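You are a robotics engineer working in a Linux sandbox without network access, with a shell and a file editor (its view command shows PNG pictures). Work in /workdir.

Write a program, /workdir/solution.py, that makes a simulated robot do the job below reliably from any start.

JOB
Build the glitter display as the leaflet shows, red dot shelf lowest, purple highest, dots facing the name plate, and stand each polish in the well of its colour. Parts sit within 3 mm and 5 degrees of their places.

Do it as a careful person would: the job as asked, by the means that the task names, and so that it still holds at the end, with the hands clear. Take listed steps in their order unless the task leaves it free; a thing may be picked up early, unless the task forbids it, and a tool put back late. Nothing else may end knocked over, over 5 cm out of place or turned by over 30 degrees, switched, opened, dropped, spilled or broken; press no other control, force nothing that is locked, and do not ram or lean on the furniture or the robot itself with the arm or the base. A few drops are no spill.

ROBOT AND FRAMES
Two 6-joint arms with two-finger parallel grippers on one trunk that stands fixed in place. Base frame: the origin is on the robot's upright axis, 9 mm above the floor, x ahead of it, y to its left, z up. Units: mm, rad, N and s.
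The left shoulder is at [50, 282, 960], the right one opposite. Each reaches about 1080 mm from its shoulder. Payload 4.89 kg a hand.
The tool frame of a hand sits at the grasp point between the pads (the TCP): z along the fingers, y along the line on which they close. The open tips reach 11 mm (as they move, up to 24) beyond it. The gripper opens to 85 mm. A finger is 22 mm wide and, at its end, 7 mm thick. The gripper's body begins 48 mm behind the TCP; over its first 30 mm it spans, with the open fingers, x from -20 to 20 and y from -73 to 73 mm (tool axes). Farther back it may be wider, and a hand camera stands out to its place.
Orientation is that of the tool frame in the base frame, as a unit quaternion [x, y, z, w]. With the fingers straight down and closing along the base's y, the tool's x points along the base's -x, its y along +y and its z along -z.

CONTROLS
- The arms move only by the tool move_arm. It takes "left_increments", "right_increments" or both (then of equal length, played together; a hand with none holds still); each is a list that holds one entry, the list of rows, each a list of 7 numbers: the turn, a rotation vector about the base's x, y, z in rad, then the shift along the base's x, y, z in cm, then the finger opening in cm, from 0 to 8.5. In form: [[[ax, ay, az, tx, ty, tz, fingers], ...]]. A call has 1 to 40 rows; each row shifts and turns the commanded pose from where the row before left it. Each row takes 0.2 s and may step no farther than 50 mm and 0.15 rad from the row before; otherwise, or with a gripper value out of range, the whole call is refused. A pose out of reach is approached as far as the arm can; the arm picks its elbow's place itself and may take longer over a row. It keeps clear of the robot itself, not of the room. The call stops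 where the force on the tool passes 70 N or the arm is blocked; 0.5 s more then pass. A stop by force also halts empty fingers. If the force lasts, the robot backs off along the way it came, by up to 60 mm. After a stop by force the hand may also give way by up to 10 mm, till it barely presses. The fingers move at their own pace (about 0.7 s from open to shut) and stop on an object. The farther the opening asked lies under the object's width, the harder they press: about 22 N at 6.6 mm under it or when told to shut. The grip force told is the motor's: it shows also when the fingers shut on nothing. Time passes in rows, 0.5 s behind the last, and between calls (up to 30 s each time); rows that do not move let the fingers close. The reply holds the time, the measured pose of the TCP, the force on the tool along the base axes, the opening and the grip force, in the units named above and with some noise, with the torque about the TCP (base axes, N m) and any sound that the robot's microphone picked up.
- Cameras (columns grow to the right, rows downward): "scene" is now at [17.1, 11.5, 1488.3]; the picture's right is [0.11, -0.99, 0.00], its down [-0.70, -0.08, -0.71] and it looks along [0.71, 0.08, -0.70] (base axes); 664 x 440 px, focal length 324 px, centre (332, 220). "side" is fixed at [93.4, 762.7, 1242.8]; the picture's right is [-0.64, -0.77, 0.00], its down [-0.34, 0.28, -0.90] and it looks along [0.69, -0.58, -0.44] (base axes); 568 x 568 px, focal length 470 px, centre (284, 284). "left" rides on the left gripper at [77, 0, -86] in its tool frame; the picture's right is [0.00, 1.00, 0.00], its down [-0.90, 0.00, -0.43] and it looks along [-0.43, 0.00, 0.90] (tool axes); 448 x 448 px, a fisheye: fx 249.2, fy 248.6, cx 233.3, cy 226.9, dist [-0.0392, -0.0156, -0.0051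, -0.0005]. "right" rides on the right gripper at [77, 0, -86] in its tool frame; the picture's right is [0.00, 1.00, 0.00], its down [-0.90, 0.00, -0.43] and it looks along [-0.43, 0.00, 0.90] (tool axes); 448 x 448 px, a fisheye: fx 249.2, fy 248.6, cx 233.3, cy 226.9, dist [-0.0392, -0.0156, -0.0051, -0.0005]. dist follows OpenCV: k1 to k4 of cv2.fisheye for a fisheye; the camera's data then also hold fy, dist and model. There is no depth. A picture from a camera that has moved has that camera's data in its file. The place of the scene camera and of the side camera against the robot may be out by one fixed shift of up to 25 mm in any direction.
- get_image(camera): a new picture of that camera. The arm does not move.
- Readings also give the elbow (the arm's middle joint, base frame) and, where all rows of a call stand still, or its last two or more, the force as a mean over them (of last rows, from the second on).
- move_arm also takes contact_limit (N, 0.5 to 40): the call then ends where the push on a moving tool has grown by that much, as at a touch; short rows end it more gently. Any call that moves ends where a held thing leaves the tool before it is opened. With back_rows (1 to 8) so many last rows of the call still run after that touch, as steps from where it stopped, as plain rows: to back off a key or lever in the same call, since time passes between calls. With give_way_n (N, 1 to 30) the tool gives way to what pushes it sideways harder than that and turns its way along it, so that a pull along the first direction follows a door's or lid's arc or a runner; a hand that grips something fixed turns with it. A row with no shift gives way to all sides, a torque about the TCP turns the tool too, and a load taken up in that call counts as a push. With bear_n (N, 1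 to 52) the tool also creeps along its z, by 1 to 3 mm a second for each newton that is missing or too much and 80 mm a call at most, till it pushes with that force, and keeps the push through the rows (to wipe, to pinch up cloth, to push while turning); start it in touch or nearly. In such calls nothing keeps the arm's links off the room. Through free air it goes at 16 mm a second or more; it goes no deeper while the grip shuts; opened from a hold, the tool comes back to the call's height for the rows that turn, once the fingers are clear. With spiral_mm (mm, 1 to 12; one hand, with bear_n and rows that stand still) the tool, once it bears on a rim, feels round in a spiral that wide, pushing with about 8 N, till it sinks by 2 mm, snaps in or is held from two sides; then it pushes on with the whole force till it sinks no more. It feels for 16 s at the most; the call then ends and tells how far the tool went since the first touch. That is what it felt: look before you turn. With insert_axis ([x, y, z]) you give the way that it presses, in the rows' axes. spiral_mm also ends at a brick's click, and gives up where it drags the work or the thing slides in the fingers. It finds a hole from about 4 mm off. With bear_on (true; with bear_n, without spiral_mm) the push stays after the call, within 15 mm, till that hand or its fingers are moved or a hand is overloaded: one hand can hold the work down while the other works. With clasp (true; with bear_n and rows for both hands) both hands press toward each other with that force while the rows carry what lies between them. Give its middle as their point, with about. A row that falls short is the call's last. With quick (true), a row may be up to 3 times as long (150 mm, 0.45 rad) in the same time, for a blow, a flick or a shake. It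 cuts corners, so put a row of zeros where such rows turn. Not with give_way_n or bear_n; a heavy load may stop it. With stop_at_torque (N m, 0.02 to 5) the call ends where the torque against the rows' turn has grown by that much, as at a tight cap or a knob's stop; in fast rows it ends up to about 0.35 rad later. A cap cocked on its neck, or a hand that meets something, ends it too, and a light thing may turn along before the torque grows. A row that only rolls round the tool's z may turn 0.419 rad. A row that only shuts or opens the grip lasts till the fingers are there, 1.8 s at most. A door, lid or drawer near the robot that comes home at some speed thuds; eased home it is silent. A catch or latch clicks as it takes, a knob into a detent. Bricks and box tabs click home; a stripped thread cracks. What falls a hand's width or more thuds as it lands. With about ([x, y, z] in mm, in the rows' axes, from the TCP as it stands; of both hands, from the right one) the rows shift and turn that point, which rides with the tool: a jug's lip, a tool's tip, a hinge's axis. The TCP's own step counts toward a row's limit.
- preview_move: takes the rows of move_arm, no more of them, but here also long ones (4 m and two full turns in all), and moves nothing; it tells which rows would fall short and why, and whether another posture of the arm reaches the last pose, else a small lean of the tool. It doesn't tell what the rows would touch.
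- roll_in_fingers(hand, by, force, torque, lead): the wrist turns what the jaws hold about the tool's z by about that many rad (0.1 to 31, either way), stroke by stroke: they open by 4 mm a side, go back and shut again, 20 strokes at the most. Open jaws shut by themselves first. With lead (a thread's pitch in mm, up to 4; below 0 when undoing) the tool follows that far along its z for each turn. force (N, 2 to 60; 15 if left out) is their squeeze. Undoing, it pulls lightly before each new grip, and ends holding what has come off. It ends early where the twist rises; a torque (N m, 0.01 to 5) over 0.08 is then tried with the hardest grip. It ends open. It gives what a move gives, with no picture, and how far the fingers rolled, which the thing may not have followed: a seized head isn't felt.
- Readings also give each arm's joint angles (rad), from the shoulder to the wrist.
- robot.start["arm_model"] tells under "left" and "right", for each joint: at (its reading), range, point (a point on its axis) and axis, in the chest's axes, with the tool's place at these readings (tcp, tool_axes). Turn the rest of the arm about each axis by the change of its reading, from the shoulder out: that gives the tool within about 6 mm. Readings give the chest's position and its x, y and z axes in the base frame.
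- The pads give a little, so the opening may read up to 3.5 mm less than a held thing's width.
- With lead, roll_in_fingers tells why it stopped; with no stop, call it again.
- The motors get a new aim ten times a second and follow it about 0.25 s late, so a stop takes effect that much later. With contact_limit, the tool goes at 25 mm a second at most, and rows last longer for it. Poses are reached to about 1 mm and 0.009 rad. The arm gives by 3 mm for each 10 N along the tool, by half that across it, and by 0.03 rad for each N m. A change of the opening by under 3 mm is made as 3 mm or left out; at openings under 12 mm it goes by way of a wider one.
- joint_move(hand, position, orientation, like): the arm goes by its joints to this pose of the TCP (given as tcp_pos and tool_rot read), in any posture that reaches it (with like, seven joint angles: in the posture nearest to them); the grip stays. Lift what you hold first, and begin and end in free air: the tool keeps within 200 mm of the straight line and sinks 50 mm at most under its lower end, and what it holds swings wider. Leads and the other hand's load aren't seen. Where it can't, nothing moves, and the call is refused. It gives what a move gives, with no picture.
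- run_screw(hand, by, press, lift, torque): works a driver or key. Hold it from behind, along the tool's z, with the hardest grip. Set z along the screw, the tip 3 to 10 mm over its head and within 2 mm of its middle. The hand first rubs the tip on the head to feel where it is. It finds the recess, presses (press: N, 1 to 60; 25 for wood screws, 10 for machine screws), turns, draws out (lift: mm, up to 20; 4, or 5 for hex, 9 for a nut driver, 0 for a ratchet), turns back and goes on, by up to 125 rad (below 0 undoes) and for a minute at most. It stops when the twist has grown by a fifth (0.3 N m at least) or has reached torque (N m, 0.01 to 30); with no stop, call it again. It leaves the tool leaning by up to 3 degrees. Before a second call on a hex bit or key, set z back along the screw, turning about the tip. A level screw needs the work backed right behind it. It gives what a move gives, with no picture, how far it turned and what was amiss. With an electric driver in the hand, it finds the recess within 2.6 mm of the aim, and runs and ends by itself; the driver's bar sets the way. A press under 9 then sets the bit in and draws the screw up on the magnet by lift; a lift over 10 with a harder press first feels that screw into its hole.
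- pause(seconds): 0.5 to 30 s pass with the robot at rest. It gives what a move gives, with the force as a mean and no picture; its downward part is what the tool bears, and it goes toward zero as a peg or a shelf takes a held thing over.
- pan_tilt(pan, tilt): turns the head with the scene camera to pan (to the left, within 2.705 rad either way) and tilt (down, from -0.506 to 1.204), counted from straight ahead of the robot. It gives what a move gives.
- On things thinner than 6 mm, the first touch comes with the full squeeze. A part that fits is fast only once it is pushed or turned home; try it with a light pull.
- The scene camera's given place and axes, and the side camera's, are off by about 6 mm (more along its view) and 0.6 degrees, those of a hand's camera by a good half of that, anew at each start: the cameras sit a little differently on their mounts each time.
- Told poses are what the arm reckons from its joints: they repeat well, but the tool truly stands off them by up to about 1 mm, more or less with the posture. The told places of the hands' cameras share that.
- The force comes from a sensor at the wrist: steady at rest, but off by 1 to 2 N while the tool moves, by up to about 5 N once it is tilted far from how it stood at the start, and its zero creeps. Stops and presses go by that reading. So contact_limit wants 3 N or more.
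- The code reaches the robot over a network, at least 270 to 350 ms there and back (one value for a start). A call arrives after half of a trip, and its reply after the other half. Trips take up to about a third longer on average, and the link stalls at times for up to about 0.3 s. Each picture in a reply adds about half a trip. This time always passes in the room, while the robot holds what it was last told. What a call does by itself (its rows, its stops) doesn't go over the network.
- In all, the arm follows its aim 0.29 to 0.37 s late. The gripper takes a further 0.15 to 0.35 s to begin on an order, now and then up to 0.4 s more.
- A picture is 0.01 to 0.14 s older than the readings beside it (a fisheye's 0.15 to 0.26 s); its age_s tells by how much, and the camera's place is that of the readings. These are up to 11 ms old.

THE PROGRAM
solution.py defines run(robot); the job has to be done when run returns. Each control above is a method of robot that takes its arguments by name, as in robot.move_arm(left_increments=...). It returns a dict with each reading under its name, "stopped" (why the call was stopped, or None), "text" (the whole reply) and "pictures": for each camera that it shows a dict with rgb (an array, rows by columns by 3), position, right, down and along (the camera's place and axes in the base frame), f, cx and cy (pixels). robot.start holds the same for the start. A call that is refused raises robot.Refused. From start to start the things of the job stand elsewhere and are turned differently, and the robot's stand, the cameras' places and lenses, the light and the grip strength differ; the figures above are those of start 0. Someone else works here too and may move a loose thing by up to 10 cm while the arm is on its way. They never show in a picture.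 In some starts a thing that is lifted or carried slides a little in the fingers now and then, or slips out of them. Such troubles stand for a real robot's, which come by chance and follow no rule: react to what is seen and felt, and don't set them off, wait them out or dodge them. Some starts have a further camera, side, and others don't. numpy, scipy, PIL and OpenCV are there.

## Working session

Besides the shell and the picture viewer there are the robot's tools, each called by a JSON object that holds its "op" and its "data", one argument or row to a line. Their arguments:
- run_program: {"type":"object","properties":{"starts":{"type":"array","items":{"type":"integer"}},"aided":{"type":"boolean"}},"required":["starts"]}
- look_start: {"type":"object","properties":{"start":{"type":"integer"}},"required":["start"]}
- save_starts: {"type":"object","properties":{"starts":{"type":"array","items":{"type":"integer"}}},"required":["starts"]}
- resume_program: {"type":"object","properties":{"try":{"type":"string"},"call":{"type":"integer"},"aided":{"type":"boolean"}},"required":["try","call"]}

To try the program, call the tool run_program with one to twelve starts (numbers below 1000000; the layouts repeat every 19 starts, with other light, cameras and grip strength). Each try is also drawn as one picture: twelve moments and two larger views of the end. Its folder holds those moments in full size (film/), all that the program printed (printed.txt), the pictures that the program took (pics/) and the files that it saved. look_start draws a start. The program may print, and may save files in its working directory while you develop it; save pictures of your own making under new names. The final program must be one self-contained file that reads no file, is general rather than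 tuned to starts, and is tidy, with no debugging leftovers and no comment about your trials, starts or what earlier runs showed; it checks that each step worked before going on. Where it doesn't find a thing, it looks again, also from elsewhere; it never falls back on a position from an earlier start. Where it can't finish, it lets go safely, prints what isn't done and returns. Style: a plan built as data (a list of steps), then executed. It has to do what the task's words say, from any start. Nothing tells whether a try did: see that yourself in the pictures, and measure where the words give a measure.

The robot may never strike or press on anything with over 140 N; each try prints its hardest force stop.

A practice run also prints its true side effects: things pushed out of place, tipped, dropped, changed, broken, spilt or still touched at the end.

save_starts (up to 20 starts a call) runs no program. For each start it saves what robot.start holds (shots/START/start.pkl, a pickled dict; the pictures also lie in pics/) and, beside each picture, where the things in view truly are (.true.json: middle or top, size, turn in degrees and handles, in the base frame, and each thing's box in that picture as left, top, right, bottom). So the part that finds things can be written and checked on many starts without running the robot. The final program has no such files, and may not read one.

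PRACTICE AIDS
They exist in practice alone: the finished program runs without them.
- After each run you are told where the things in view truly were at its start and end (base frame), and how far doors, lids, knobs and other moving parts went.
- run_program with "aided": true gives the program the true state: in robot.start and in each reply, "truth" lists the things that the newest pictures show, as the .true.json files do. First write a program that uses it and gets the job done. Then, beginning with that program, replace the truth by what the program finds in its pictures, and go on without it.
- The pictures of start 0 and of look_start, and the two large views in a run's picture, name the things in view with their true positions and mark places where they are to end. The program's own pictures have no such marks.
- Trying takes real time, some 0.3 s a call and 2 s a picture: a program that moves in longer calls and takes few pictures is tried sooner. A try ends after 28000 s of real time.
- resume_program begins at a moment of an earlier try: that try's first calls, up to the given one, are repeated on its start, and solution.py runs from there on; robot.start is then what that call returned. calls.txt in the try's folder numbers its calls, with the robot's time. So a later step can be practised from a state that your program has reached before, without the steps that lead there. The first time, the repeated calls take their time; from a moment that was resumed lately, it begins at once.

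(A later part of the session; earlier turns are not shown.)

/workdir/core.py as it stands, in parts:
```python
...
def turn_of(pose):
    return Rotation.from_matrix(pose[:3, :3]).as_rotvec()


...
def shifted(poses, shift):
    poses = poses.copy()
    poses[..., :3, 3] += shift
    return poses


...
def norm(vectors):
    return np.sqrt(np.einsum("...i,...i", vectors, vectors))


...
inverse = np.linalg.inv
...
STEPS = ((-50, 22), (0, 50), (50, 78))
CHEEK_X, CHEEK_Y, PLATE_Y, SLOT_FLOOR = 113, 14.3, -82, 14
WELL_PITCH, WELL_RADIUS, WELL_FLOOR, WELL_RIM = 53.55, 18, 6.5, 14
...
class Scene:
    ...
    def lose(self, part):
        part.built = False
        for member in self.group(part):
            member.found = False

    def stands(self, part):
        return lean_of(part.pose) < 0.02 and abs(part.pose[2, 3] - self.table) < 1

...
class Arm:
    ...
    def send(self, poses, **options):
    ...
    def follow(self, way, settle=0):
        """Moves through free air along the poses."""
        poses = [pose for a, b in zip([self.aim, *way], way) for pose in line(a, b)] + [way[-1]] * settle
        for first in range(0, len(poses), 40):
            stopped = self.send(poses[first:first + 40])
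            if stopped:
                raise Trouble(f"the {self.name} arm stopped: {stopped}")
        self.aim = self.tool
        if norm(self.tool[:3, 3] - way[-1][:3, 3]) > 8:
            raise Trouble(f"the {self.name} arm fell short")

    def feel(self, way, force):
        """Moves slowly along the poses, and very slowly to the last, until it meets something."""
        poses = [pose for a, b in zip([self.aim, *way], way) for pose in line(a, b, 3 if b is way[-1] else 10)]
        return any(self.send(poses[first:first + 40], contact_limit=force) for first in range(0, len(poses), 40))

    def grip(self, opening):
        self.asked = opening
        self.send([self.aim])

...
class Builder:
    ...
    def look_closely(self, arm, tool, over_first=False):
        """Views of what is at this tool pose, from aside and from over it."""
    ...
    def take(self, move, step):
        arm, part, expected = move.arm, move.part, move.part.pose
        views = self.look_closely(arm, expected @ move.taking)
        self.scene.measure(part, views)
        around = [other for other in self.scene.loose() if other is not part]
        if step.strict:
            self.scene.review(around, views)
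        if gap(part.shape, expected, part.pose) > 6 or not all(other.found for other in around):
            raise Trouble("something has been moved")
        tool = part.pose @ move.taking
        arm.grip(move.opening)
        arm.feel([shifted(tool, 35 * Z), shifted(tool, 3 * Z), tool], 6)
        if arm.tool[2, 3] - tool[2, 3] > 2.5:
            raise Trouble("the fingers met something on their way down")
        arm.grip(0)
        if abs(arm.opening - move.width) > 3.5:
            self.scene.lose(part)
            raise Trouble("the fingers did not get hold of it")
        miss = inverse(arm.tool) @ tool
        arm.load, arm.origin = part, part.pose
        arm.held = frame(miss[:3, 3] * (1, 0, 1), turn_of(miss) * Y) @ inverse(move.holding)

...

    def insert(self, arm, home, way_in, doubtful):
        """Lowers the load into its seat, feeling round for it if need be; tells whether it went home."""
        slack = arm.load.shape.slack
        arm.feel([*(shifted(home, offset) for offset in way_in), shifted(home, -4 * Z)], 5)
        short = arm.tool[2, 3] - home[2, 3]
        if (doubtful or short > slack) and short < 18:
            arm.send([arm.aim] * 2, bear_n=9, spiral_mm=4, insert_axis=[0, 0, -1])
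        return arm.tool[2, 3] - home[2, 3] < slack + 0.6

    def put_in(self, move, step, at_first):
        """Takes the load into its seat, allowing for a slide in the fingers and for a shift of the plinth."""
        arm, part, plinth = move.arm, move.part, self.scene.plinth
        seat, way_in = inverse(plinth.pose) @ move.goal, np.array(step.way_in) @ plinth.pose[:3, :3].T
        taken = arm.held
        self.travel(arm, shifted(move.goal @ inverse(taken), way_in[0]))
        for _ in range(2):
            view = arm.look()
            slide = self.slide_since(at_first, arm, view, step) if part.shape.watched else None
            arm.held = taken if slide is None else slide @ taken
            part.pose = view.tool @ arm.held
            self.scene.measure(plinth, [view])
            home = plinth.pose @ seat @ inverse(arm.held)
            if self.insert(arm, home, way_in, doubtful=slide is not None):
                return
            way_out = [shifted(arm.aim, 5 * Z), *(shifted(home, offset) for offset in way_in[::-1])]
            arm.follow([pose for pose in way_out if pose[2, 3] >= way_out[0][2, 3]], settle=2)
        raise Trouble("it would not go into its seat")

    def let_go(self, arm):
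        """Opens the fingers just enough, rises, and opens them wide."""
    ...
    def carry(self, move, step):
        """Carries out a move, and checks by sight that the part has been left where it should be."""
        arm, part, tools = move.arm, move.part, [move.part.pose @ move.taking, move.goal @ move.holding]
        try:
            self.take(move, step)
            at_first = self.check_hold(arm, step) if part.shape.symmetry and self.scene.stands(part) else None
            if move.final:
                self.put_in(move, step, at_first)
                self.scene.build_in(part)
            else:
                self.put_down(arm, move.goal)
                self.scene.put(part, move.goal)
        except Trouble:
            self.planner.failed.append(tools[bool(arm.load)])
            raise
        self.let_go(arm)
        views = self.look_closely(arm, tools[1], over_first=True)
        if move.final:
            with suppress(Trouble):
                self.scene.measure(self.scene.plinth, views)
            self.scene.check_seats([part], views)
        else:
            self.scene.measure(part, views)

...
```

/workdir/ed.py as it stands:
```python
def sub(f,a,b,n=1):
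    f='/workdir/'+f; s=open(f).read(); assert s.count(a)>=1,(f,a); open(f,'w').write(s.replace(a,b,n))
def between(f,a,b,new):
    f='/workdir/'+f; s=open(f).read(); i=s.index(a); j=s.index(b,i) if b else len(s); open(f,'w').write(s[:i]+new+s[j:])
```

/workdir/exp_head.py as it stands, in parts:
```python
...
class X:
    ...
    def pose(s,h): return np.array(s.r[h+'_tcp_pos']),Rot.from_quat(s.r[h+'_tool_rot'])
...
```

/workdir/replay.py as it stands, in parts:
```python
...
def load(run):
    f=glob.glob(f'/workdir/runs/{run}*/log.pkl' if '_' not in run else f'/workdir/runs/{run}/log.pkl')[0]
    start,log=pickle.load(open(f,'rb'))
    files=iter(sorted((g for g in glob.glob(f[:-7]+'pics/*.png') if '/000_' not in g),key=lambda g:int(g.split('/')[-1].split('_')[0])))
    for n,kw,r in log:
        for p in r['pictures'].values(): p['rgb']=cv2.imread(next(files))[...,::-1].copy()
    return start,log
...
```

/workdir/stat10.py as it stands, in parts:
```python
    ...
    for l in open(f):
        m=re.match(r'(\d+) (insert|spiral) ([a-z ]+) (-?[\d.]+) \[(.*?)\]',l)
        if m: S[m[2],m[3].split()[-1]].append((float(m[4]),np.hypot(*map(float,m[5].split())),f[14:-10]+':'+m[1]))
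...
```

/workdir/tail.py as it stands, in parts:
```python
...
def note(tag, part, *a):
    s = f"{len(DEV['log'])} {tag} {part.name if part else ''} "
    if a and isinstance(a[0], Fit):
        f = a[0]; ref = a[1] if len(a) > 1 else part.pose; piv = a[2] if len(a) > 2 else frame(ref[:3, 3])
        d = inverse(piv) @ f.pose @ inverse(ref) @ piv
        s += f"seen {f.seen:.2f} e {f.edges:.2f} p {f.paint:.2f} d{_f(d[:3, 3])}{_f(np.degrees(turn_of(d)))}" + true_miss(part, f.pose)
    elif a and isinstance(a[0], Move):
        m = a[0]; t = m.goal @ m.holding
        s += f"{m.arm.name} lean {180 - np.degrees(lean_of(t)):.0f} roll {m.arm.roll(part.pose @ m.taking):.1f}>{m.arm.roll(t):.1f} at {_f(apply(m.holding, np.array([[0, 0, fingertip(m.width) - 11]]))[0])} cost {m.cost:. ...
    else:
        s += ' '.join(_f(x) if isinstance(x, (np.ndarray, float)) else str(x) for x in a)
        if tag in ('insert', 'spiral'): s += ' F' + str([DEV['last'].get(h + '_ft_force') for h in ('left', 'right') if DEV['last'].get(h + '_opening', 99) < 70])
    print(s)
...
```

```bash
cd /workdir && for f in runs/01[0-4]_*/notes.txt; do grep -B1 -A4 SLID $f | grep -E "hand|SLID|insert|spiral" | sed -E 's/ F\[.*//; s/seen [0-9.]+ //; s/ T\[.*//; s/ p [0-9.]+//; s/(left|right) cheek/ch/; s/[a-z]+ dot shelf/sh/' | tr '\n' '|' | sed "s#^#${f:5:11} #; s/$/\n/" ; done | cut -c1-420
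```

```text
010_start19 173 hand ch e 0.78 d[0.2 -0.2 2.1][0.0 1.4 0.2]|173 SLID ch 4.0|174 insert ch 4.7 [0.5 -0.7]|175 spiral ch -2.9 [0.8 -1.3]|210 hand sh e 0.75 d[-0.3 0.0 0.5][-0.0 3.8 0.1]|210 SLID sh 12.8|211 insert sh -0.5 [0.1 -0.1]|
010_start23 150 hand sh e 0.73 d[0.6 0.1 1.3][0.0 3.4 -0.1]|150 SLID sh 9.8|151 insert sh 0.6 [0.7 0.2]|401 hand name plate e 0.82 d[2.7 0.3 -1.5][-0.1 -5.5 0.0]|401 SLID name plate 10.4|402 insert name plate 9.4 [0.9 1.0]|403 spiral name plate 1.3 [-1.6 2.0]|
010_start37 405 hand name plate e 0.90 d[1.5 0.2 -1.2][-0.1 -2.6 -0.1]|405 SLID name plate 5.4|406 insert name plate 11.2 [-0.1 0.0]|407 spiral name plate 0.8 [-1.3 0.3]|
011_start21 78 hand sh e 0.53 d[0.7 -0.3 -1.9][0.0 1.6 -0.5]|78 SLID sh 5.8|79 insert sh 1.8 [0.5 0.2]|80 spiral sh -0.4 [-5.9 -1.5]|
011_start22 131 hand sh e 0.80 d[0.2 0.0 4.6][0.0 -0.4 0.0]|131 SLID sh 5.5|132 insert sh -0.1 [0.0 -0.4]|
011_start24 57 hand ch e 0.22 d[4.0 -1.4 3.3][0.3 -1.1 0.3]|57 SLID ch 5.6|58 insert ch 6.7 [-0.5 -1.0]|59 spiral ch 2.2 [-2.2 2.9]|
011_start25 114 hand sh e 0.74 d[0.6 0.1 2.8][0.0 2.2 -0.1]|114 SLID sh 8.3|115 insert sh -0.2 [0.5 -0.2]|
011_start28 41 hand ch e 0.76 d[0.4 -0.1 2.4][0.0 1.8 0.1]|41 SLID ch 4.8|42 insert ch 2.4 [0.4 1.0]|43 spiral ch -6.0 [-7.3 1.0]|60 hand ch e 0.57 d[1.6 0.4 4.9][0.0 2.7 -0.4]|60 SLID ch 8.5|61 insert ch 1.0 [0.2 -0.4]|
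011_start35 44 hand ch e 0.55 d[-1.1 -0.1 -1.2][0.3 6.7 0.8]|44 SLID ch 8.3|45 insert ch 5.8 [0.4 -0.3]|46 spiral ch -0.7 [1.3 -0.4]|
013_start40 152 hand sh e 0.74 d[0.2 -0.2 5.3][-0.0 -0.3 -0.0]|152 SLID sh 5.9|153 insert sh -0.3 [0.3 0.5]|154 spiral sh -1.1 [0.7 -2.0]|
013_start49 119 hand sh e 0.61 d[0.7 0.3 -0.4][-0.0 -2.3 -0.1]|119 SLID sh 5.5|120 insert sh 9.3 [0.3 0.2]|121 spiral sh 1.4 [-0.1 1.7]|
013_start52 40 hand ch e 0.77 d[-0.1 -0.0 0.5][0.0 4.0 -0.2]|40 SLID ch 7.4|41 insert ch 8.3 [0.7 -0.4]|42 spiral ch -0.0 [0.7 1.0]|
014_start60 73 hand ch e 0.42 d[2.5 0.1 -1.3][-0.1 5.6 0.4]|73 SLID ch 9.8|74 insert ch 5.9 [0.4 -0.7]|75 spiral ch 0.6 [-1.6 -0.3]|
014_start63 96 hand sh e 0.84 d[0.1 0.0 5.6][0.1 -0.1 0.1]|96 SLID sh 5.9|97 insert sh -0.0 [-0.0 0.0]|98 spiral sh -4.6 [1.0 1.2]|
014_start65 60 hand ch e 0.93 d[-0.2 0.1 1.0][0.1 3.7 -0.1]|60 SLID ch 7.3|61 insert ch 0.3 [0.3 -0.9]|62 spiral ch -0.2 [-0.9 -3.2]|
014_start66 60 hand ch e 0.72 d[0.4 -0.1 2.3][-0.0 1.9 0.1]|60 SLID ch 4.7|61 insert ch -1.1 [0.3 -0.2]|62 spiral ch -4.9 [1.9 6.1]|
```

```bash
cd /workdir && python3 - <<'E'
from ed import sub,between
sub('src/2_shapes.py','CHEEK_X, CHEEK_Y, PLATE_Y, SLOT_FLOOR = 113, 14.3, -82, 14','CHEEK_X, CHEEK_Y, PLATE_Y, SLOT_FLOOR = 114, 15, -82, 14')
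sub('src/6_arm.py','way[-1][:3, 3]) > 8:','way[-1][:3, 3]) > 12:')
sub('src/6_arm.py','''    def grip(self, opening):
''','''    def press(self, rows, **manner):
        """Bears down lightly where it stands."""
        self.send([self.aim] * rows, bear_n=9, insert_axis=[0, 0, -1], **manner)

    def height_over(self, pose):
        return self.tool[2, 3] - pose[2, 3]

    def grip(self, opening):
''')
sub('src/8_job.py','if arm.tool[2, 3] - tool[2, 3] > 2.5:','if arm.height_over(tool) > 2.5:')
between('src/8_job.py','    def insert(self','    def put_in(','''    def insert(self, arm, home, way_in, doubtful):
        """Lowers the load into its seat, pressing and then feeling round if need be; tells whether it went home."""
        slack = arm.load.shape.slack
        arm.feel([*(shifted(home, offset) for offset in way_in), shifted(home, -4 * Z)], 5)
        note('insert', arm.load, arm.height_over(home), (arm.tool - home)[:2, 3])  #DBG
        if (doubtful or arm.height_over(home) > slack) and arm.height_over(home) < 18:
            arm.press(22, give_way_n=1.5)
            note('press', arm.load, arm.height_over(home), (arm.tool - home)[:2, 3], np.degrees(norm(turn_of(arm.tool @ inverse(home)))))  #DBG
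            if arm.height_over(home) > slack:
                arm.press(2, spiral_mm=4)
                note('spiral', arm.load, arm.height_over(home), (arm.tool - home)[:2, 3])  #DBG
        return arm.height_over(home) < slack + 0.6

''')
sub('src/8_job.py','''        self.let_go(arm)
        views = self.look_closely(arm, tools[1], over_first=True)
        if move.final:
''','''        self.leave(move)

    def leave(self, move):
        """Lets go of the part, and checks by sight that it has been left where it should be."""
        arm, part = move.arm, move.part
        try:
            self.let_go(arm)
            views = self.look_closely(arm, move.goal @ move.holding, over_first=True)
        except Trouble:
            self.scene.lose(part)
            raise
        if move.final:
''')
sub('src/8_job.py','''"""Carries out a move, and checks by sight that the part has been left where it should be."""''','''"""Carries out a move; where it goes wrong, the planner is told to prefer another grasp."""''')
sub('tail.py',"if tag in ('insert', 'spiral')","if tag in ('insert', 'spiral', 'press')")
sub('ev2.sh','insert|spiral','insert|press|spiral')
sub('stat10.py','(insert|spiral)','(insert|spiral|press)')
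E
python3 build.py dev && python3 lint.py && sed -n '/def carry/,/def put_back/p' core.py
```

```text
unused run 1613
arg unused outline up
arg unused take_stock step
arg unused inspect step
arg unused withdraw step
    def carry(self, move, step):
        """Carries out a move; where it goes wrong, the planner is told to prefer another grasp."""
        arm, part, tools = move.arm, move.part, [move.part.pose @ move.taking, move.goal @ move.holding]
        try:
            self.take(move, step)
            at_first = self.check_hold(arm, step) if part.shape.symmetry and self.scene.stands(part) else None
            if move.final:
                self.put_in(move, step, at_first)
                self.scene.build_in(part)
            else:
                self.put_down(arm, move.goal)
                self.scene.put(part, move.goal)
        except Trouble:
            self.planner.failed.append(tools[bool(arm.load)])
            raise
        self.leave(move)

    def leave(self, move):
        """Lets go of the part, and checks by sight that it has been left where it should be."""
        arm, part = move.arm, move.part
        try:
            self.let_go(arm)
            views = self.look_closely(arm, move.goal @ move.holding, over_first=True)
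        except Trouble:
            self.scene.lose(part)
            raise
        if move.final:
            with suppress(Trouble):
                self.scene.measure(self.scene.plinth, views)
            self.scene.check_seats([part], views)
        else:
            self.scene.measure(part, views)

    def put_back(self, arm):
```

{"op": "run_program", "data": {
  "starts": [67,68,69,70,71,72,73,74,75]
}}

```text
start 67: the program ran to its end; ended at 947 s after 340 calls; force stops 0; side effects: none; picture: runs/015_start67/film.png
truly, at the start (base frame, mm): display plinth middle [888.0, 4.0, 746.0], turned 178.0 degrees; stepped cheek middle [895.0, -133.0, 781.0], turned -91.0 degrees; stepped cheek middle [887.0, -174.0, 781.0], turned -92.0 degrees; name plate middle [693.0, 239.0, 750.0], turned -59.0 degrees; ruby red glitter nail polish middle [1070.0, -249.0, 762.0], turned 38.0 degrees; frost silver glitter nail polish middle [860.0, -242.0, 762.0], turned -110.0 degrees; deep navy glitter nail polish middle [757.0, -150.0, 762.0], turned 123.0 degrees; red dot shelf middle [885.0, 319.0, 743.0], turned 2.0 degrees; old gold glitter nail polish middle [945.0, -250.0, 762.0], turned -29.0 degrees; fern green glitter nail polish middle [838.0, -313.0, 762.0], turned 159.0 degrees; rose pink glitter nail polish middle [656.0, -57.0, 762.0], turned 85.0 degrees; coal black glitter nail polish middle [1026.0, -146.0, 762.0], turned 179.0 degrees; gold dot shelf middle [881.0, 231.0, 743.0], turned -7.0 degrees; grape purple glitter nail polish middle [668.0, -121.0, 762.0], turned -106.0 degrees; blaze orange glitter nail polish middle [692.0, -311.0, 762.0], turned 49.0 degrees; lagoon teal glitter nail polish middle [674.0, -217.0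, 762.0], turned 146.0 degrees
truly, at the end (base frame, mm): display plinth middle [888.0, 4.0, 746.0], turned 178.0 degrees; stepped cheek middle [774.0, -7.0, 795.0], turned 178.0 degrees; stepped cheek middle [1002.0, -16.0, 795.0], turned 178.0 degrees; name plate middle [891.0, 86.0, 764.0], turned -2.0 degrees; ruby red glitter nail polish middle [943.0, 36.0, 804.0], turned 6.0 degrees; frost silver glitter nail polish middle [890.0, 38.0, 804.0], turned -96.0 degrees; deep navy glitter nail polish middle [837.0, 41.0, 804.0], turned 91.0 degrees; red dot shelf middle [890.0, 38.0, 779.0], turned 178.0 degrees; old gold glitter nail polish middle [967.0, -14.0, 832.0], turned 28.0 degrees; fern green glitter nail polish middle [914.0, -13.0, 832.0], turned 172.0 degrees; rose pink glitter nail polish middle [861.0, -11.0, 832.0], turned 68.0 degrees; coal black glitter nail polish middle [807.0, -9.0, 832.0], turned 161.0 degrees; gold dot shelf middle [888.0, -11.0, 807.0], turned 177.0 degrees; grape purple glitter nail polish middle [939.0, -64.0, 860.0], turned -108.0 degrees; blaze orange glitter nail polish middle [884.0, -62.0, 860.0], turned 61.0 degrees; lagoon teal glitter nail polish middle [832.0, -59.0, 860.0], turned 158.0 degrees

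start 68: the program ran to its end; ended at 1053 s after 377 calls; force stops 0; side effects: none; picture: runs/015_start68/film.png
truly, at the start (base frame, mm): display plinth middle [934.0, 143.0, 757.0], turned -14.0 degrees; stepped cheek middle [974.0, -58.0, 791.0], turned -111.0 degrees; stepped cheek middle [854.0, -106.0, 791.0], turned -96.0 degrees; name plate middle [705.0, 19.0, 761.0], turned 52.0 degrees; ruby red glitter nail polish middle [677.0, -165.0, 772.0], turned 58.0 degrees; frost silver glitter nail polish middle [795.0, -162.0, 772.0], turned -32.0 degrees; deep navy glitter nail polish middle [708.0, -237.0, 772.0], turned 122.0 degrees; red dot shelf middle [929.0, 367.0, 754.0], turned -8.0 degrees; old gold glitter nail polish middle [927.0, -197.0, 772.0], turned 58.0 degrees; fern green glitter nail polish middle [825.0, -34.0, 772.0], turned 127.0 degrees; rose pink glitter nail polish middle [855.0, -190.0, 772.0], turned -82.0 degrees; coal black glitter nail polish middle [796.0, -271.0, 772.0], turned -152.0 degrees; gold dot shelf middle [736.0, 218.0, 754.0], turned 80.0 degrees; grape purple glitter nail polish middle [788.0, -381.0, 772.0], turned 117.0 degrees; blaze orange glitter nail polish middle [950.0, -267.0, 772.0], turned -109.0 degrees; lagoon teal glitter nail polish middle [1058.0, -293.0, 772.0], turned 80.0 degrees
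truly, at the end (base frame, mm): display plinth middle [934.0, 143.0, 757.0], turned -14.0 degrees; stepped cheek middle [827.0, 185.0, 805.0], turned -13.0 degrees; stepped cheek middle [1049.0, 131.0, 805.0], turned -13.0 degrees; name plate middle [915.0, 64.0, 775.0], turned -14.0 degrees; ruby red glitter nail polish middle [874.0, 122.0, 814.0], turned 135.0 degrees; frost silver glitter nail polish middle [928.0, 109.0, 814.0], turned 29.0 degrees; deep navy glitter nail polish middle [979.0, 97.0, 814.0], turned 168.0 degrees; red dot shelf middle [926.0, 109.0, 790.0], turned -14.0 degrees; old gold glitter nail polish middle [861.0, 176.0, 842.0], turned 90.0 degrees; fern green glitter nail polish middle [913.0, 164.0, 842.0], turned 174.0 degrees; rose pink glitter nail polish middle [965.0, 153.0, 842.0], turned -21.0 degrees; coal black glitter nail polish middle [1017.0, 138.0, 842.0], turned -106.0 degrees; gold dot shelf middle [938.0, 158.0, 818.0], turned -13.0 degrees; grape purple glitter nail polish middle [897.0, 218.0, 870.0], turned 44.0 degrees; blaze orange glitter nail polish middle [950.0, 207.0, 870.0], turned -62.0 degrees; lagoon teal glitter nail polish middle [1003.0, 194.0, 870.0], turned 111.0 degrees

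start 69: the program ran to its end; ended at 1009 s after 382 calls; force stops 0; side effects: none; picture: runs/015_start69/film.png
truly, at the start (base frame, mm): display plinth middle [858.0, -23.0, 749.0], turned -4.0 degrees; stepped cheek middle [906.0, -195.0, 783.0], turned -83.0 degrees; stepped cheek middle [849.0, -297.0, 783.0], turned -114.0 degrees; name plate middle [653.0, -129.0, 753.0], turned -95.0 degrees; ruby red glitter nail polish middle [862.0, -404.0, 764.0], turned 173.0 degrees; frost silver glitter nail polish middle [696.0, -328.0, 764.0], turned -50.0 degrees; deep navy glitter nail polish middle [1027.0, -298.0, 764.0], turned -100.0 degrees; red dot shelf middle [834.0, 256.0, 746.0], turned -4.0 degrees; old gold glitter nail polish middle [762.0, -503.0, 764.0], turned 108.0 degrees; fern green glitter nail polish middle [666.0, 74.0, 764.0], turned 77.0 degrees; rose pink glitter nail polish middle [704.0, -435.0, 764.0], turned -128.0 degrees; coal black glitter nail polish middle [761.0, -192.0, 764.0], turned 171.0 degrees; gold dot shelf middle [793.0, 156.0, 746.0], turned -15.0 degrees; grape purple glitter nail polish middle [894.0, -517.0, 764.0], turned -138.0 degrees; blaze orange glitter nail polish middle [800.0, -418.0, 764.0], turned 5.0 degrees; lagoon teal glitter nail polish middle [981.0, -423.0, 764.0], turned -156.0 degrees
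truly, at the end (base frame, mm): display plinth middle [858.0, -23.0, 749.0], turned -4.0 degrees; stepped cheek middle [973.0, -16.0, 797.0], turned -4.0 degrees; stepped cheek middle [746.0, 0.0, 797.0], turned -4.0 degrees; name plate middle [852.0, -105.0, 767.0], turned 176.0 degrees; ruby red glitter nail polish middle [802.0, -52.0, 806.0], turned -114.0 degrees; frost silver glitter nail polish middle [857.0, -58.0, 806.0], turned 7.0 degrees; deep navy glitter nail polish middle [909.0, -61.0, 806.0], turned -59.0 degrees; red dot shelf middle [857.0, -58.0, 782.0], turned -4.0 degrees; old gold glitter nail polish middle [780.0, -4.0, 834.0], turned 150.0 degrees; fern green glitter nail polish middle [833.0, -6.0, 834.0], turned 103.0 degrees; rose pink glitter nail polish middle [886.0, -10.0, 834.0], turned -72.0 degrees; coal black glitter nail polish middle [940.0, -14.0, 834.0], turned -163.0 degrees; gold dot shelf middle [860.0, -9.0, 810.0], turned -4.0 degrees; grape purple glitter nail polish middle [809.0, 46.0, 862.0], turned -97.0 degrees; blaze orange glitter nail polish middle [863.0, 42.0, 862.0], turned 46.0 degrees; lagoon teal glitter nail polish middle [917.0, 39.0, 862.0], turned -176.0 degrees

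start 70: the program ran to its end; ended at 988 s after 364 calls; force stops 0; side effects: none; picture: runs/015_start70/film.png
truly, at the start (base frame, mm): display plinth middle [868.0, -105.0, 754.0], turned -87.0 degrees; stepped cheek middle [923.0, -293.0, 788.0], turned -93.0 degrees; stepped cheek middle [886.0, -330.0, 788.0], turned -89.0 degrees; name plate middle [692.0, -444.0, 758.0], turned -91.0 degrees; ruby red glitter nail polish middle [706.0, -160.0, 769.0], turned 16.0 degrees; frost silver glitter nail polish middle [728.0, -296.0, 769.0], turned -85.0 degrees; deep navy glitter nail polish middle [849.0, -423.0, 769.0], turned -14.0 degrees; red dot shelf middle [836.0, 188.0, 751.0], turned 1.0 degrees; old gold glitter nail polish middle [737.0, -564.0, 769.0], turned 130.0 degrees; fern green glitter nail polish middle [685.0, -237.0, 769.0], turned 64.0 degrees; rose pink glitter nail polish middle [948.0, -534.0, 769.0], turned -108.0 degrees; coal black glitter nail polish middle [1030.0, -541.0, 769.0], turned 152.0 degrees; gold dot shelf middle [796.0, 113.0, 751.0], turned 175.0 degrees; grape purple glitter nail polish middle [839.0, -574.0, 769.0], turned 29.0 degrees; blaze orange glitter nail polish middle [1048.0, -351.0, 769.0], turned 73.0 degrees; lagoon teal glitter nail polish middle [1116.0, -381.0, 769.0], turned 13.0 degrees
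truly, at the end (base frame, mm): display plinth middle [868.0, -105.0, 754.0], turned -87.0 degrees; stepped cheek middle [890.0, -218.0, 802.0], turned -86.0 degrees; stepped cheek middle [876.0, 10.0, 802.0], turned -87.0 degrees; name plate middle [786.0, -109.0, 772.0], turned 93.0 degrees; ruby red glitter nail polish middle [830.0, -53.0, 811.0], turned 19.0 degrees; frost silver glitter nail polish middle [835.0, -106.0, 811.0], turned -66.0 degrees; deep navy glitter nail polish middle [838.0, -161.0, 811.0], turned 4.0 degrees; red dot shelf middle [834.0, -107.0, 787.0], turned -87.0 degrees; old gold glitter nail polish middle [879.0, -24.0, 839.0], turned 179.0 degrees; fern green glitter nail polish middle [882.0, -77.0, 839.0], turned 83.0 degrees; rose pink glitter nail polish middle [885.0, -130.0, 839.0], turned -90.0 degrees; coal black glitter nail polish middle [889.0, -183.0, 839.0], turned 171.0 degrees; gold dot shelf middle [883.0, -104.0, 815.0], turned -86.0 degrees; grape purple glitter nail polish middle [931.0, -48.0, 867.0], turned 63.0 degrees; blaze orange glitter nail polish middle [934.0, -101.0, 867.0], turned 92.0 degrees; lagoon teal glitter nail polish middle [938.0, -154.0, 867.0], turned 16.0 degrees

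start 71: the program ran to its end; ended at 1008 s after 377 calls; force stops 0; side effects: none; picture: runs/015_start71/film.png
truly, at the start (base frame, mm): display plinth middle [800.0, 63.0, 754.0], turned -82.0 degrees; stepped cheek middle [851.0, -102.0, 789.0], turned -87.0 degrees; stepped cheek middle [896.0, -140.0, 789.0], turned -81.0 degrees; name plate middle [684.0, -164.0, 758.0], turned -3.0 degrees; ruby red glitter nail polish middle [1065.0, -292.0, 770.0], turned 76.0 degrees; frost silver glitter nail polish middle [994.0, -299.0, 770.0], turned 11.0 degrees; deep navy glitter nail polish middle [931.0, -227.0, 770.0], turned -114.0 degrees; red dot shelf middle [752.0, 352.0, 751.0], turned -4.0 degrees; old gold glitter nail polish middle [981.0, -81.0, 770.0], turned 101.0 degrees; fern green glitter nail polish middle [672.0, -368.0, 770.0], turned -111.0 degrees; rose pink glitter nail polish middle [1081.0, -169.0, 770.0], turned 5.0 degrees; coal black glitter nail polish middle [792.0, -250.0, 770.0], turned -146.0 degrees; gold dot shelf middle [808.0, 262.0, 751.0], turned 1.0 degrees; grape purple glitter nail polish middle [629.0, 65.0, 770.0], turned -106.0 degrees; blaze orange glitter nail polish middle [702.0, -258.0, 770.0], turned 81.0 degrees; lagoon teal glitter nail polish middle [837.0, -392.0, 770.0], turned -172.0 degrees
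truly, at the end (base frame, mm): display plinth middle [798.0, 63.0, 754.0], turned -82.0 degrees; stepped cheek middle [828.0, -47.0, 803.0], turned -82.0 degrees; stepped cheek middle [798.0, 179.0, 803.0], turned -82.0 degrees; name plate middle [717.0, 52.0, 772.0], turned 98.0 degrees; ruby red glitter nail polish middle [758.0, 112.0, 812.0], turned 99.0 degrees; frost silver glitter nail polish middle [765.0, 59.0, 812.0], turned 34.0 degrees; deep navy glitter nail polish middle [772.0, 5.0, 812.0], turned -90.0 degrees; red dot shelf middle [764.0, 59.0, 787.0], turned -82.0 degrees; old gold glitter nail polish middle [803.0, 145.0, 840.0], turned 109.0 degrees; fern green glitter nail polish middle [811.0, 92.0, 840.0], turned -73.0 degrees; rose pink glitter nail polish middle [818.0, 39.0, 840.0], turned 27.0 degrees; coal black glitter nail polish middle [825.0, -15.0, 840.0], turned -123.0 degrees; gold dot shelf middle [813.0, 66.0, 815.0], turned -82.0 degrees; grape purple glitter nail polish middle [855.0, 125.0, 868.0], turned -99.0 degrees; blaze orange glitter nail polish middle [864.0, 72.0, 868.0], turned 104.0 degrees; lagoon teal glitter nail polish middle [870.0, 19.0, 868.0], turned -133.0 degrees

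start 72: the program ran to its end; ended at 965 s after 349 calls; force stops 0; side effects: none; picture: runs/015_start72/film.png
truly, at the start (base frame, mm): display plinth middle [871.0, 168.0, 746.0], turned -161.0 degrees; stepped cheek middle [870.0, -8.0, 781.0], turned -76.0 degrees; stepped cheek middle [868.0, -79.0, 781.0], turned -93.0 degrees; name plate middle [642.0, 200.0, 750.0], turned 56.0 degrees; ruby red glitter nail polish middle [661.0, 102.0, 762.0], turned 45.0 degrees; frost silver glitter nail polish middle [671.0, -127.0, 762.0], turned -83.0 degrees; deep navy glitter nail polish middle [754.0, -343.0, 762.0], turned -116.0 degrees; red dot shelf middle [780.0, 466.0, 743.0], turned -175.0 degrees; old gold glitter nail polish middle [873.0, -199.0, 762.0], turned 157.0 degrees; fern green glitter nail polish middle [751.0, -32.0, 762.0], turned -175.0 degrees; rose pink glitter nail polish middle [743.0, -124.0, 762.0], turned 129.0 degrees; coal black glitter nail polish middle [649.0, -193.0, 762.0], turned -152.0 degrees; gold dot shelf middle [758.0, 361.0, 743.0], turned 12.0 degrees; grape purple glitter nail polish middle [973.0, -193.0, 762.0], turned -84.0 degrees; blaze orange glitter nail polish middle [805.0, -258.0, 762.0], turned -91.0 degrees; lagoon teal glitter nail polish middle [683.0, -36.0, 762.0], turned 36.0 degrees
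truly, at the end (base frame, mm): display plinth middle [871.0, 168.0, 746.0], turned -161.0 degrees; stepped cheek middle [984.0, 191.0, 795.0], turned -161.0 degrees; stepped cheek middle [769.0, 117.0, 795.0], turned -161.0 degrees; name plate middle [845.0, 245.0, 764.0], turned 18.0 degrees; ruby red glitter nail polish middle [911.0, 218.0, 804.0], turned 19.0 degrees; frost silver glitter nail polish middle [861.0, 200.0, 804.0], turned -95.0 degrees; deep navy glitter nail polish middle [809.0, 183.0, 804.0], turned -127.0 degrees; red dot shelf middle [861.0, 201.0, 779.0], turned -161.0 degrees; old gold glitter nail polish middle [954.0, 179.0, 832.0], turned 131.0 degrees; fern green glitter nail polish middle [901.0, 161.0, 832.0], turned 174.0 degrees; rose pink glitter nail polish middle [851.0, 144.0, 832.0], turned 118.0 degrees; coal black glitter nail polish middle [800.0, 126.0, 832.0], turned -133.0 degrees; gold dot shelf middle [877.0, 153.0, 807.0], turned -161.0 degrees; grape purple glitter nail polish middle [944.0, 122.0, 860.0], turned -35.0 degrees; blaze orange glitter nail polish middle [893.0, 105.0, 860.0], turned -57.0 degrees; lagoon teal glitter nail polish middle [842.0, 88.0, 860.0], turned 55.0 degrees

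start 73: the program ran to its end; ended at 1066 s after 394 calls; force stops 0; side effects: none; picture: runs/015_start73/film.png
truly, at the start (base frame, mm): display plinth middle [895.0, 1.0, 755.0], turned 154.0 degrees; stepped cheek middle [894.0, -197.0, 789.0], turned -98.0 degrees; stepped cheek middle [880.0, -235.0, 789.0], turned -96.0 degrees; name plate middle [664.0, -219.0, 759.0], turned -113.0 degrees; ruby red glitter nail polish middle [997.0, -411.0, 770.0], turned -7.0 degrees; frost silver glitter nail polish middle [914.0, -388.0, 770.0], turned -92.0 degrees; deep navy glitter nail polish middle [763.0, -374.0, 770.0], turned 160.0 degrees; red dot shelf middle [822.0, 272.0, 752.0], turned -6.0 degrees; old gold glitter nail polish middle [890.0, -488.0, 770.0], turned -107.0 degrees; fern green glitter nail polish middle [665.0, -370.0, 770.0], turned 33.0 degrees; rose pink glitter nail polish middle [809.0, -298.0, 770.0], turned -170.0 degrees; coal black glitter nail polish middle [737.0, -312.0, 770.0], turned -110.0 degrees; gold dot shelf middle [793.0, 202.0, 752.0], turned -4.0 degrees; grape purple glitter nail polish middle [747.0, -194.0, 770.0], turned -9.0 degrees; blaze orange glitter nail polish middle [667.0, -53.0, 770.0], turned 27.0 degrees; lagoon teal glitter nail polish middle [725.0, -488.0, 770.0], turned -7.0 degrees
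truly, at the end (base frame, mm): display plinth middle [895.0, 1.0, 755.0], turned 154.0 degrees; stepped cheek middle [786.0, 37.0, 803.0], turned 154.0 degrees; stepped cheek middle [991.0, -63.0, 803.0], turned 154.0 degrees; name plate middle [932.0, 74.0, 773.0], turned -26.0 degrees; ruby red glitter nail polish middle [959.0, 8.0, 812.0], turned 31.0 degrees; frost silver glitter nail polish middle [911.0, 32.0, 812.0], turned -133.0 degrees; deep navy glitter nail polish middle [862.0, 54.0, 812.0], turned 43.0 degrees; red dot shelf middle [911.0, 32.0, 788.0], turned 154.0 degrees; old gold glitter nail polish middle [960.0, -48.0, 840.0], turned -58.0 degrees; fern green glitter nail polish middle [913.0, -25.0, 840.0], turned 96.0 degrees; rose pink glitter nail polish middle [865.0, -1.0, 840.0], turned -121.0 degrees; coal black glitter nail polish middle [817.0, 23.0, 840.0], turned -136.0 degrees; gold dot shelf middle [889.0, -13.0, 816.0], turned 154.0 degrees; grape purple glitter nail polish middle [915.0, -81.0, 868.0], turned -6.0 degrees; blaze orange glitter nail polish middle [866.0, -58.0, 868.0], turned 31.0 degrees; lagoon teal glitter nail polish middle [819.0, -35.0, 868.0], turned 26.0 degrees

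start 74: the program ran to its end; ended at 959 s after 331 calls; force stops 0; side effects: none; picture: runs/015_start74/film.png
truly, at the start (base frame, mm): display plinth middle [855.0, 73.0, 742.0], turned -173.0 degrees; stepped cheek middle [825.0, -115.0, 776.0], turned -71.0 degrees; stepped cheek middle [914.0, -188.0, 776.0], turned -93.0 degrees; name plate middle [669.0, -17.0, 746.0], turned -91.0 degrees; ruby red glitter nail polish middle [1092.0, -288.0, 758.0], turned -156.0 degrees; frost silver glitter nail polish middle [661.0, -167.0, 758.0], turned -143.0 degrees; deep navy glitter nail polish middle [1051.0, -212.0, 758.0], turned -99.0 degrees; red dot shelf middle [803.0, 355.0, 739.0], turned -10.0 degrees; old gold glitter nail polish middle [725.0, -281.0, 758.0], turned 36.0 degrees; fern green glitter nail polish middle [762.0, -204.0, 758.0], turned 142.0 degrees; rose pink glitter nail polish middle [755.0, -366.0, 758.0], turned -73.0 degrees; coal black glitter nail polish middle [953.0, -347.0, 758.0], turned -102.0 degrees; gold dot shelf middle [881.0, 262.0, 739.0], turned 1.0 degrees; grape purple glitter nail polish middle [642.0, -290.0, 758.0], turned 129.0 degrees; blaze orange glitter nail polish middle [993.0, -109.0, 758.0], turned 69.0 degrees; lagoon teal glitter nail polish middle [857.0, -316.0, 758.0], turned -134.0 degrees
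truly, at the end (base frame, mm): display plinth middle [855.0, 73.0, 742.0], turned -173.0 degrees; stepped cheek middle [744.0, 45.0, 790.0], turned -173.0 degrees; stepped cheek middle [970.0, 72.0, 790.0], turned -173.0 degrees; name plate middle [845.0, 154.0, 760.0], turned 7.0 degrees; ruby red glitter nail polish middle [903.0, 113.0, 800.0], turned -179.0 degrees; frost silver glitter nail polish middle [850.0, 106.0, 800.0], turned -170.0 degrees; deep navy glitter nail polish middle [798.0, 99.0, 800.0], turned -137.0 degrees; red dot shelf middle [851.0, 107.0, 775.0], turned -173.0 degrees; old gold glitter nail polish middle [938.0, 66.0, 828.0], turned 42.0 degrees; fern green glitter nail polish middle [884.0, 62.0, 828.0], turned 134.0 degrees; rose pink glitter nail polish middle [830.0, 56.0, 828.0], turned 9.0 degrees; coal black glitter nail polish middle [778.0, 48.0, 828.0], turned -96.0 degrees; gold dot shelf middle [857.0, 58.0, 803.0], turned -173.0 degrees; grape purple glitter nail polish middle [916.0, 15.0, 856.0], turned 150.0 degrees; blaze orange glitter nail polish middle [864.0, 8.0, 856.0], turned 76.0 degrees; lagoon teal glitter nail polish middle [809.0, 2.0, 856.0], turned -112.0 degrees

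start 75: the program ran to its end; ended at 1105 s after 414 calls; force stops 0; side effects: none; picture: runs/015_start75/film.png
truly, at the start (base frame, mm): display plinth middle [878.0, 184.0, 744.0], turned 171.0 degrees; stepped cheek middle [891.0, -86.0, 779.0], turned -119.0 degrees; stepped cheek middle [862.0, -165.0, 779.0], turned -89.0 degrees; name plate middle [687.0, 187.0, 748.0], turned 110.0 degrees; ruby red glitter nail polish middle [870.0, -354.0, 760.0], turned -102.0 degrees; frost silver glitter nail polish middle [581.0, -233.0, 760.0], turned 39.0 degrees; deep navy glitter nail polish middle [696.0, -68.0, 760.0], turned 108.0 degrees; red dot shelf middle [918.0, 372.0, 741.0], turned 5.0 degrees; old gold glitter nail polish middle [931.0, -227.0, 760.0], turned -174.0 degrees; fern green glitter nail polish middle [728.0, -145.0, 760.0], turned 99.0 degrees; rose pink glitter nail polish middle [659.0, -330.0, 760.0], turned 83.0 degrees; coal black glitter nail polish middle [641.0, -226.0, 760.0], turned -7.0 degrees; gold dot shelf middle [617.0, 124.0, 741.0], turned 88.0 degrees; grape purple glitter nail polish middle [627.0, -133.0, 760.0], turned -11.0 degrees; blaze orange glitter nail polish middle [855.0, -264.0, 760.0], turned -23.0 degrees; lagoon teal glitter nail polish middle [705.0, -244.0, 760.0], turned 180.0 degrees
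truly, at the end (base frame, mm): display plinth middle [878.0, 184.0, 744.0], turned 171.0 degrees; stepped cheek middle [763.0, 187.0, 793.0], turned 171.0 degrees; stepped cheek middle [988.0, 152.0, 793.0], turned 171.0 degrees; name plate middle [891.0, 265.0, 762.0], turned 171.0 degrees; ruby red glitter nail polish middle [936.0, 209.0, 802.0], turned -110.0 degrees; frost silver glitter nail polish middle [883.0, 218.0, 802.0], turned 134.0 degrees; deep navy glitter nail polish middle [830.0, 226.0, 802.0], turned -173.0 degrees; red dot shelf middle [884.0, 219.0, 777.0], turned 171.0 degrees; old gold glitter nail polish middle [955.0, 157.0, 830.0], turned 176.0 degrees; fern green glitter nail polish middle [903.0, 165.0, 830.0], turned 60.0 degrees; rose pink glitter nail polish middle [848.0, 173.0, 830.0], turned 74.0 degrees; coal black glitter nail polish middle [797.0, 183.0, 830.0], turned -17.0 degrees; gold dot shelf middle [876.0, 170.0, 805.0], turned 171.0 degrees; grape purple glitter nail polish middle [921.0, 111.0, 858.0], turned 10.0 degrees; blaze orange glitter nail polish middle [868.0, 120.0, 858.0], turned 13.0 degrees; lagoon teal glitter nail polish middle [814.0, 128.0, 858.0], turned -144.0 degrees
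```

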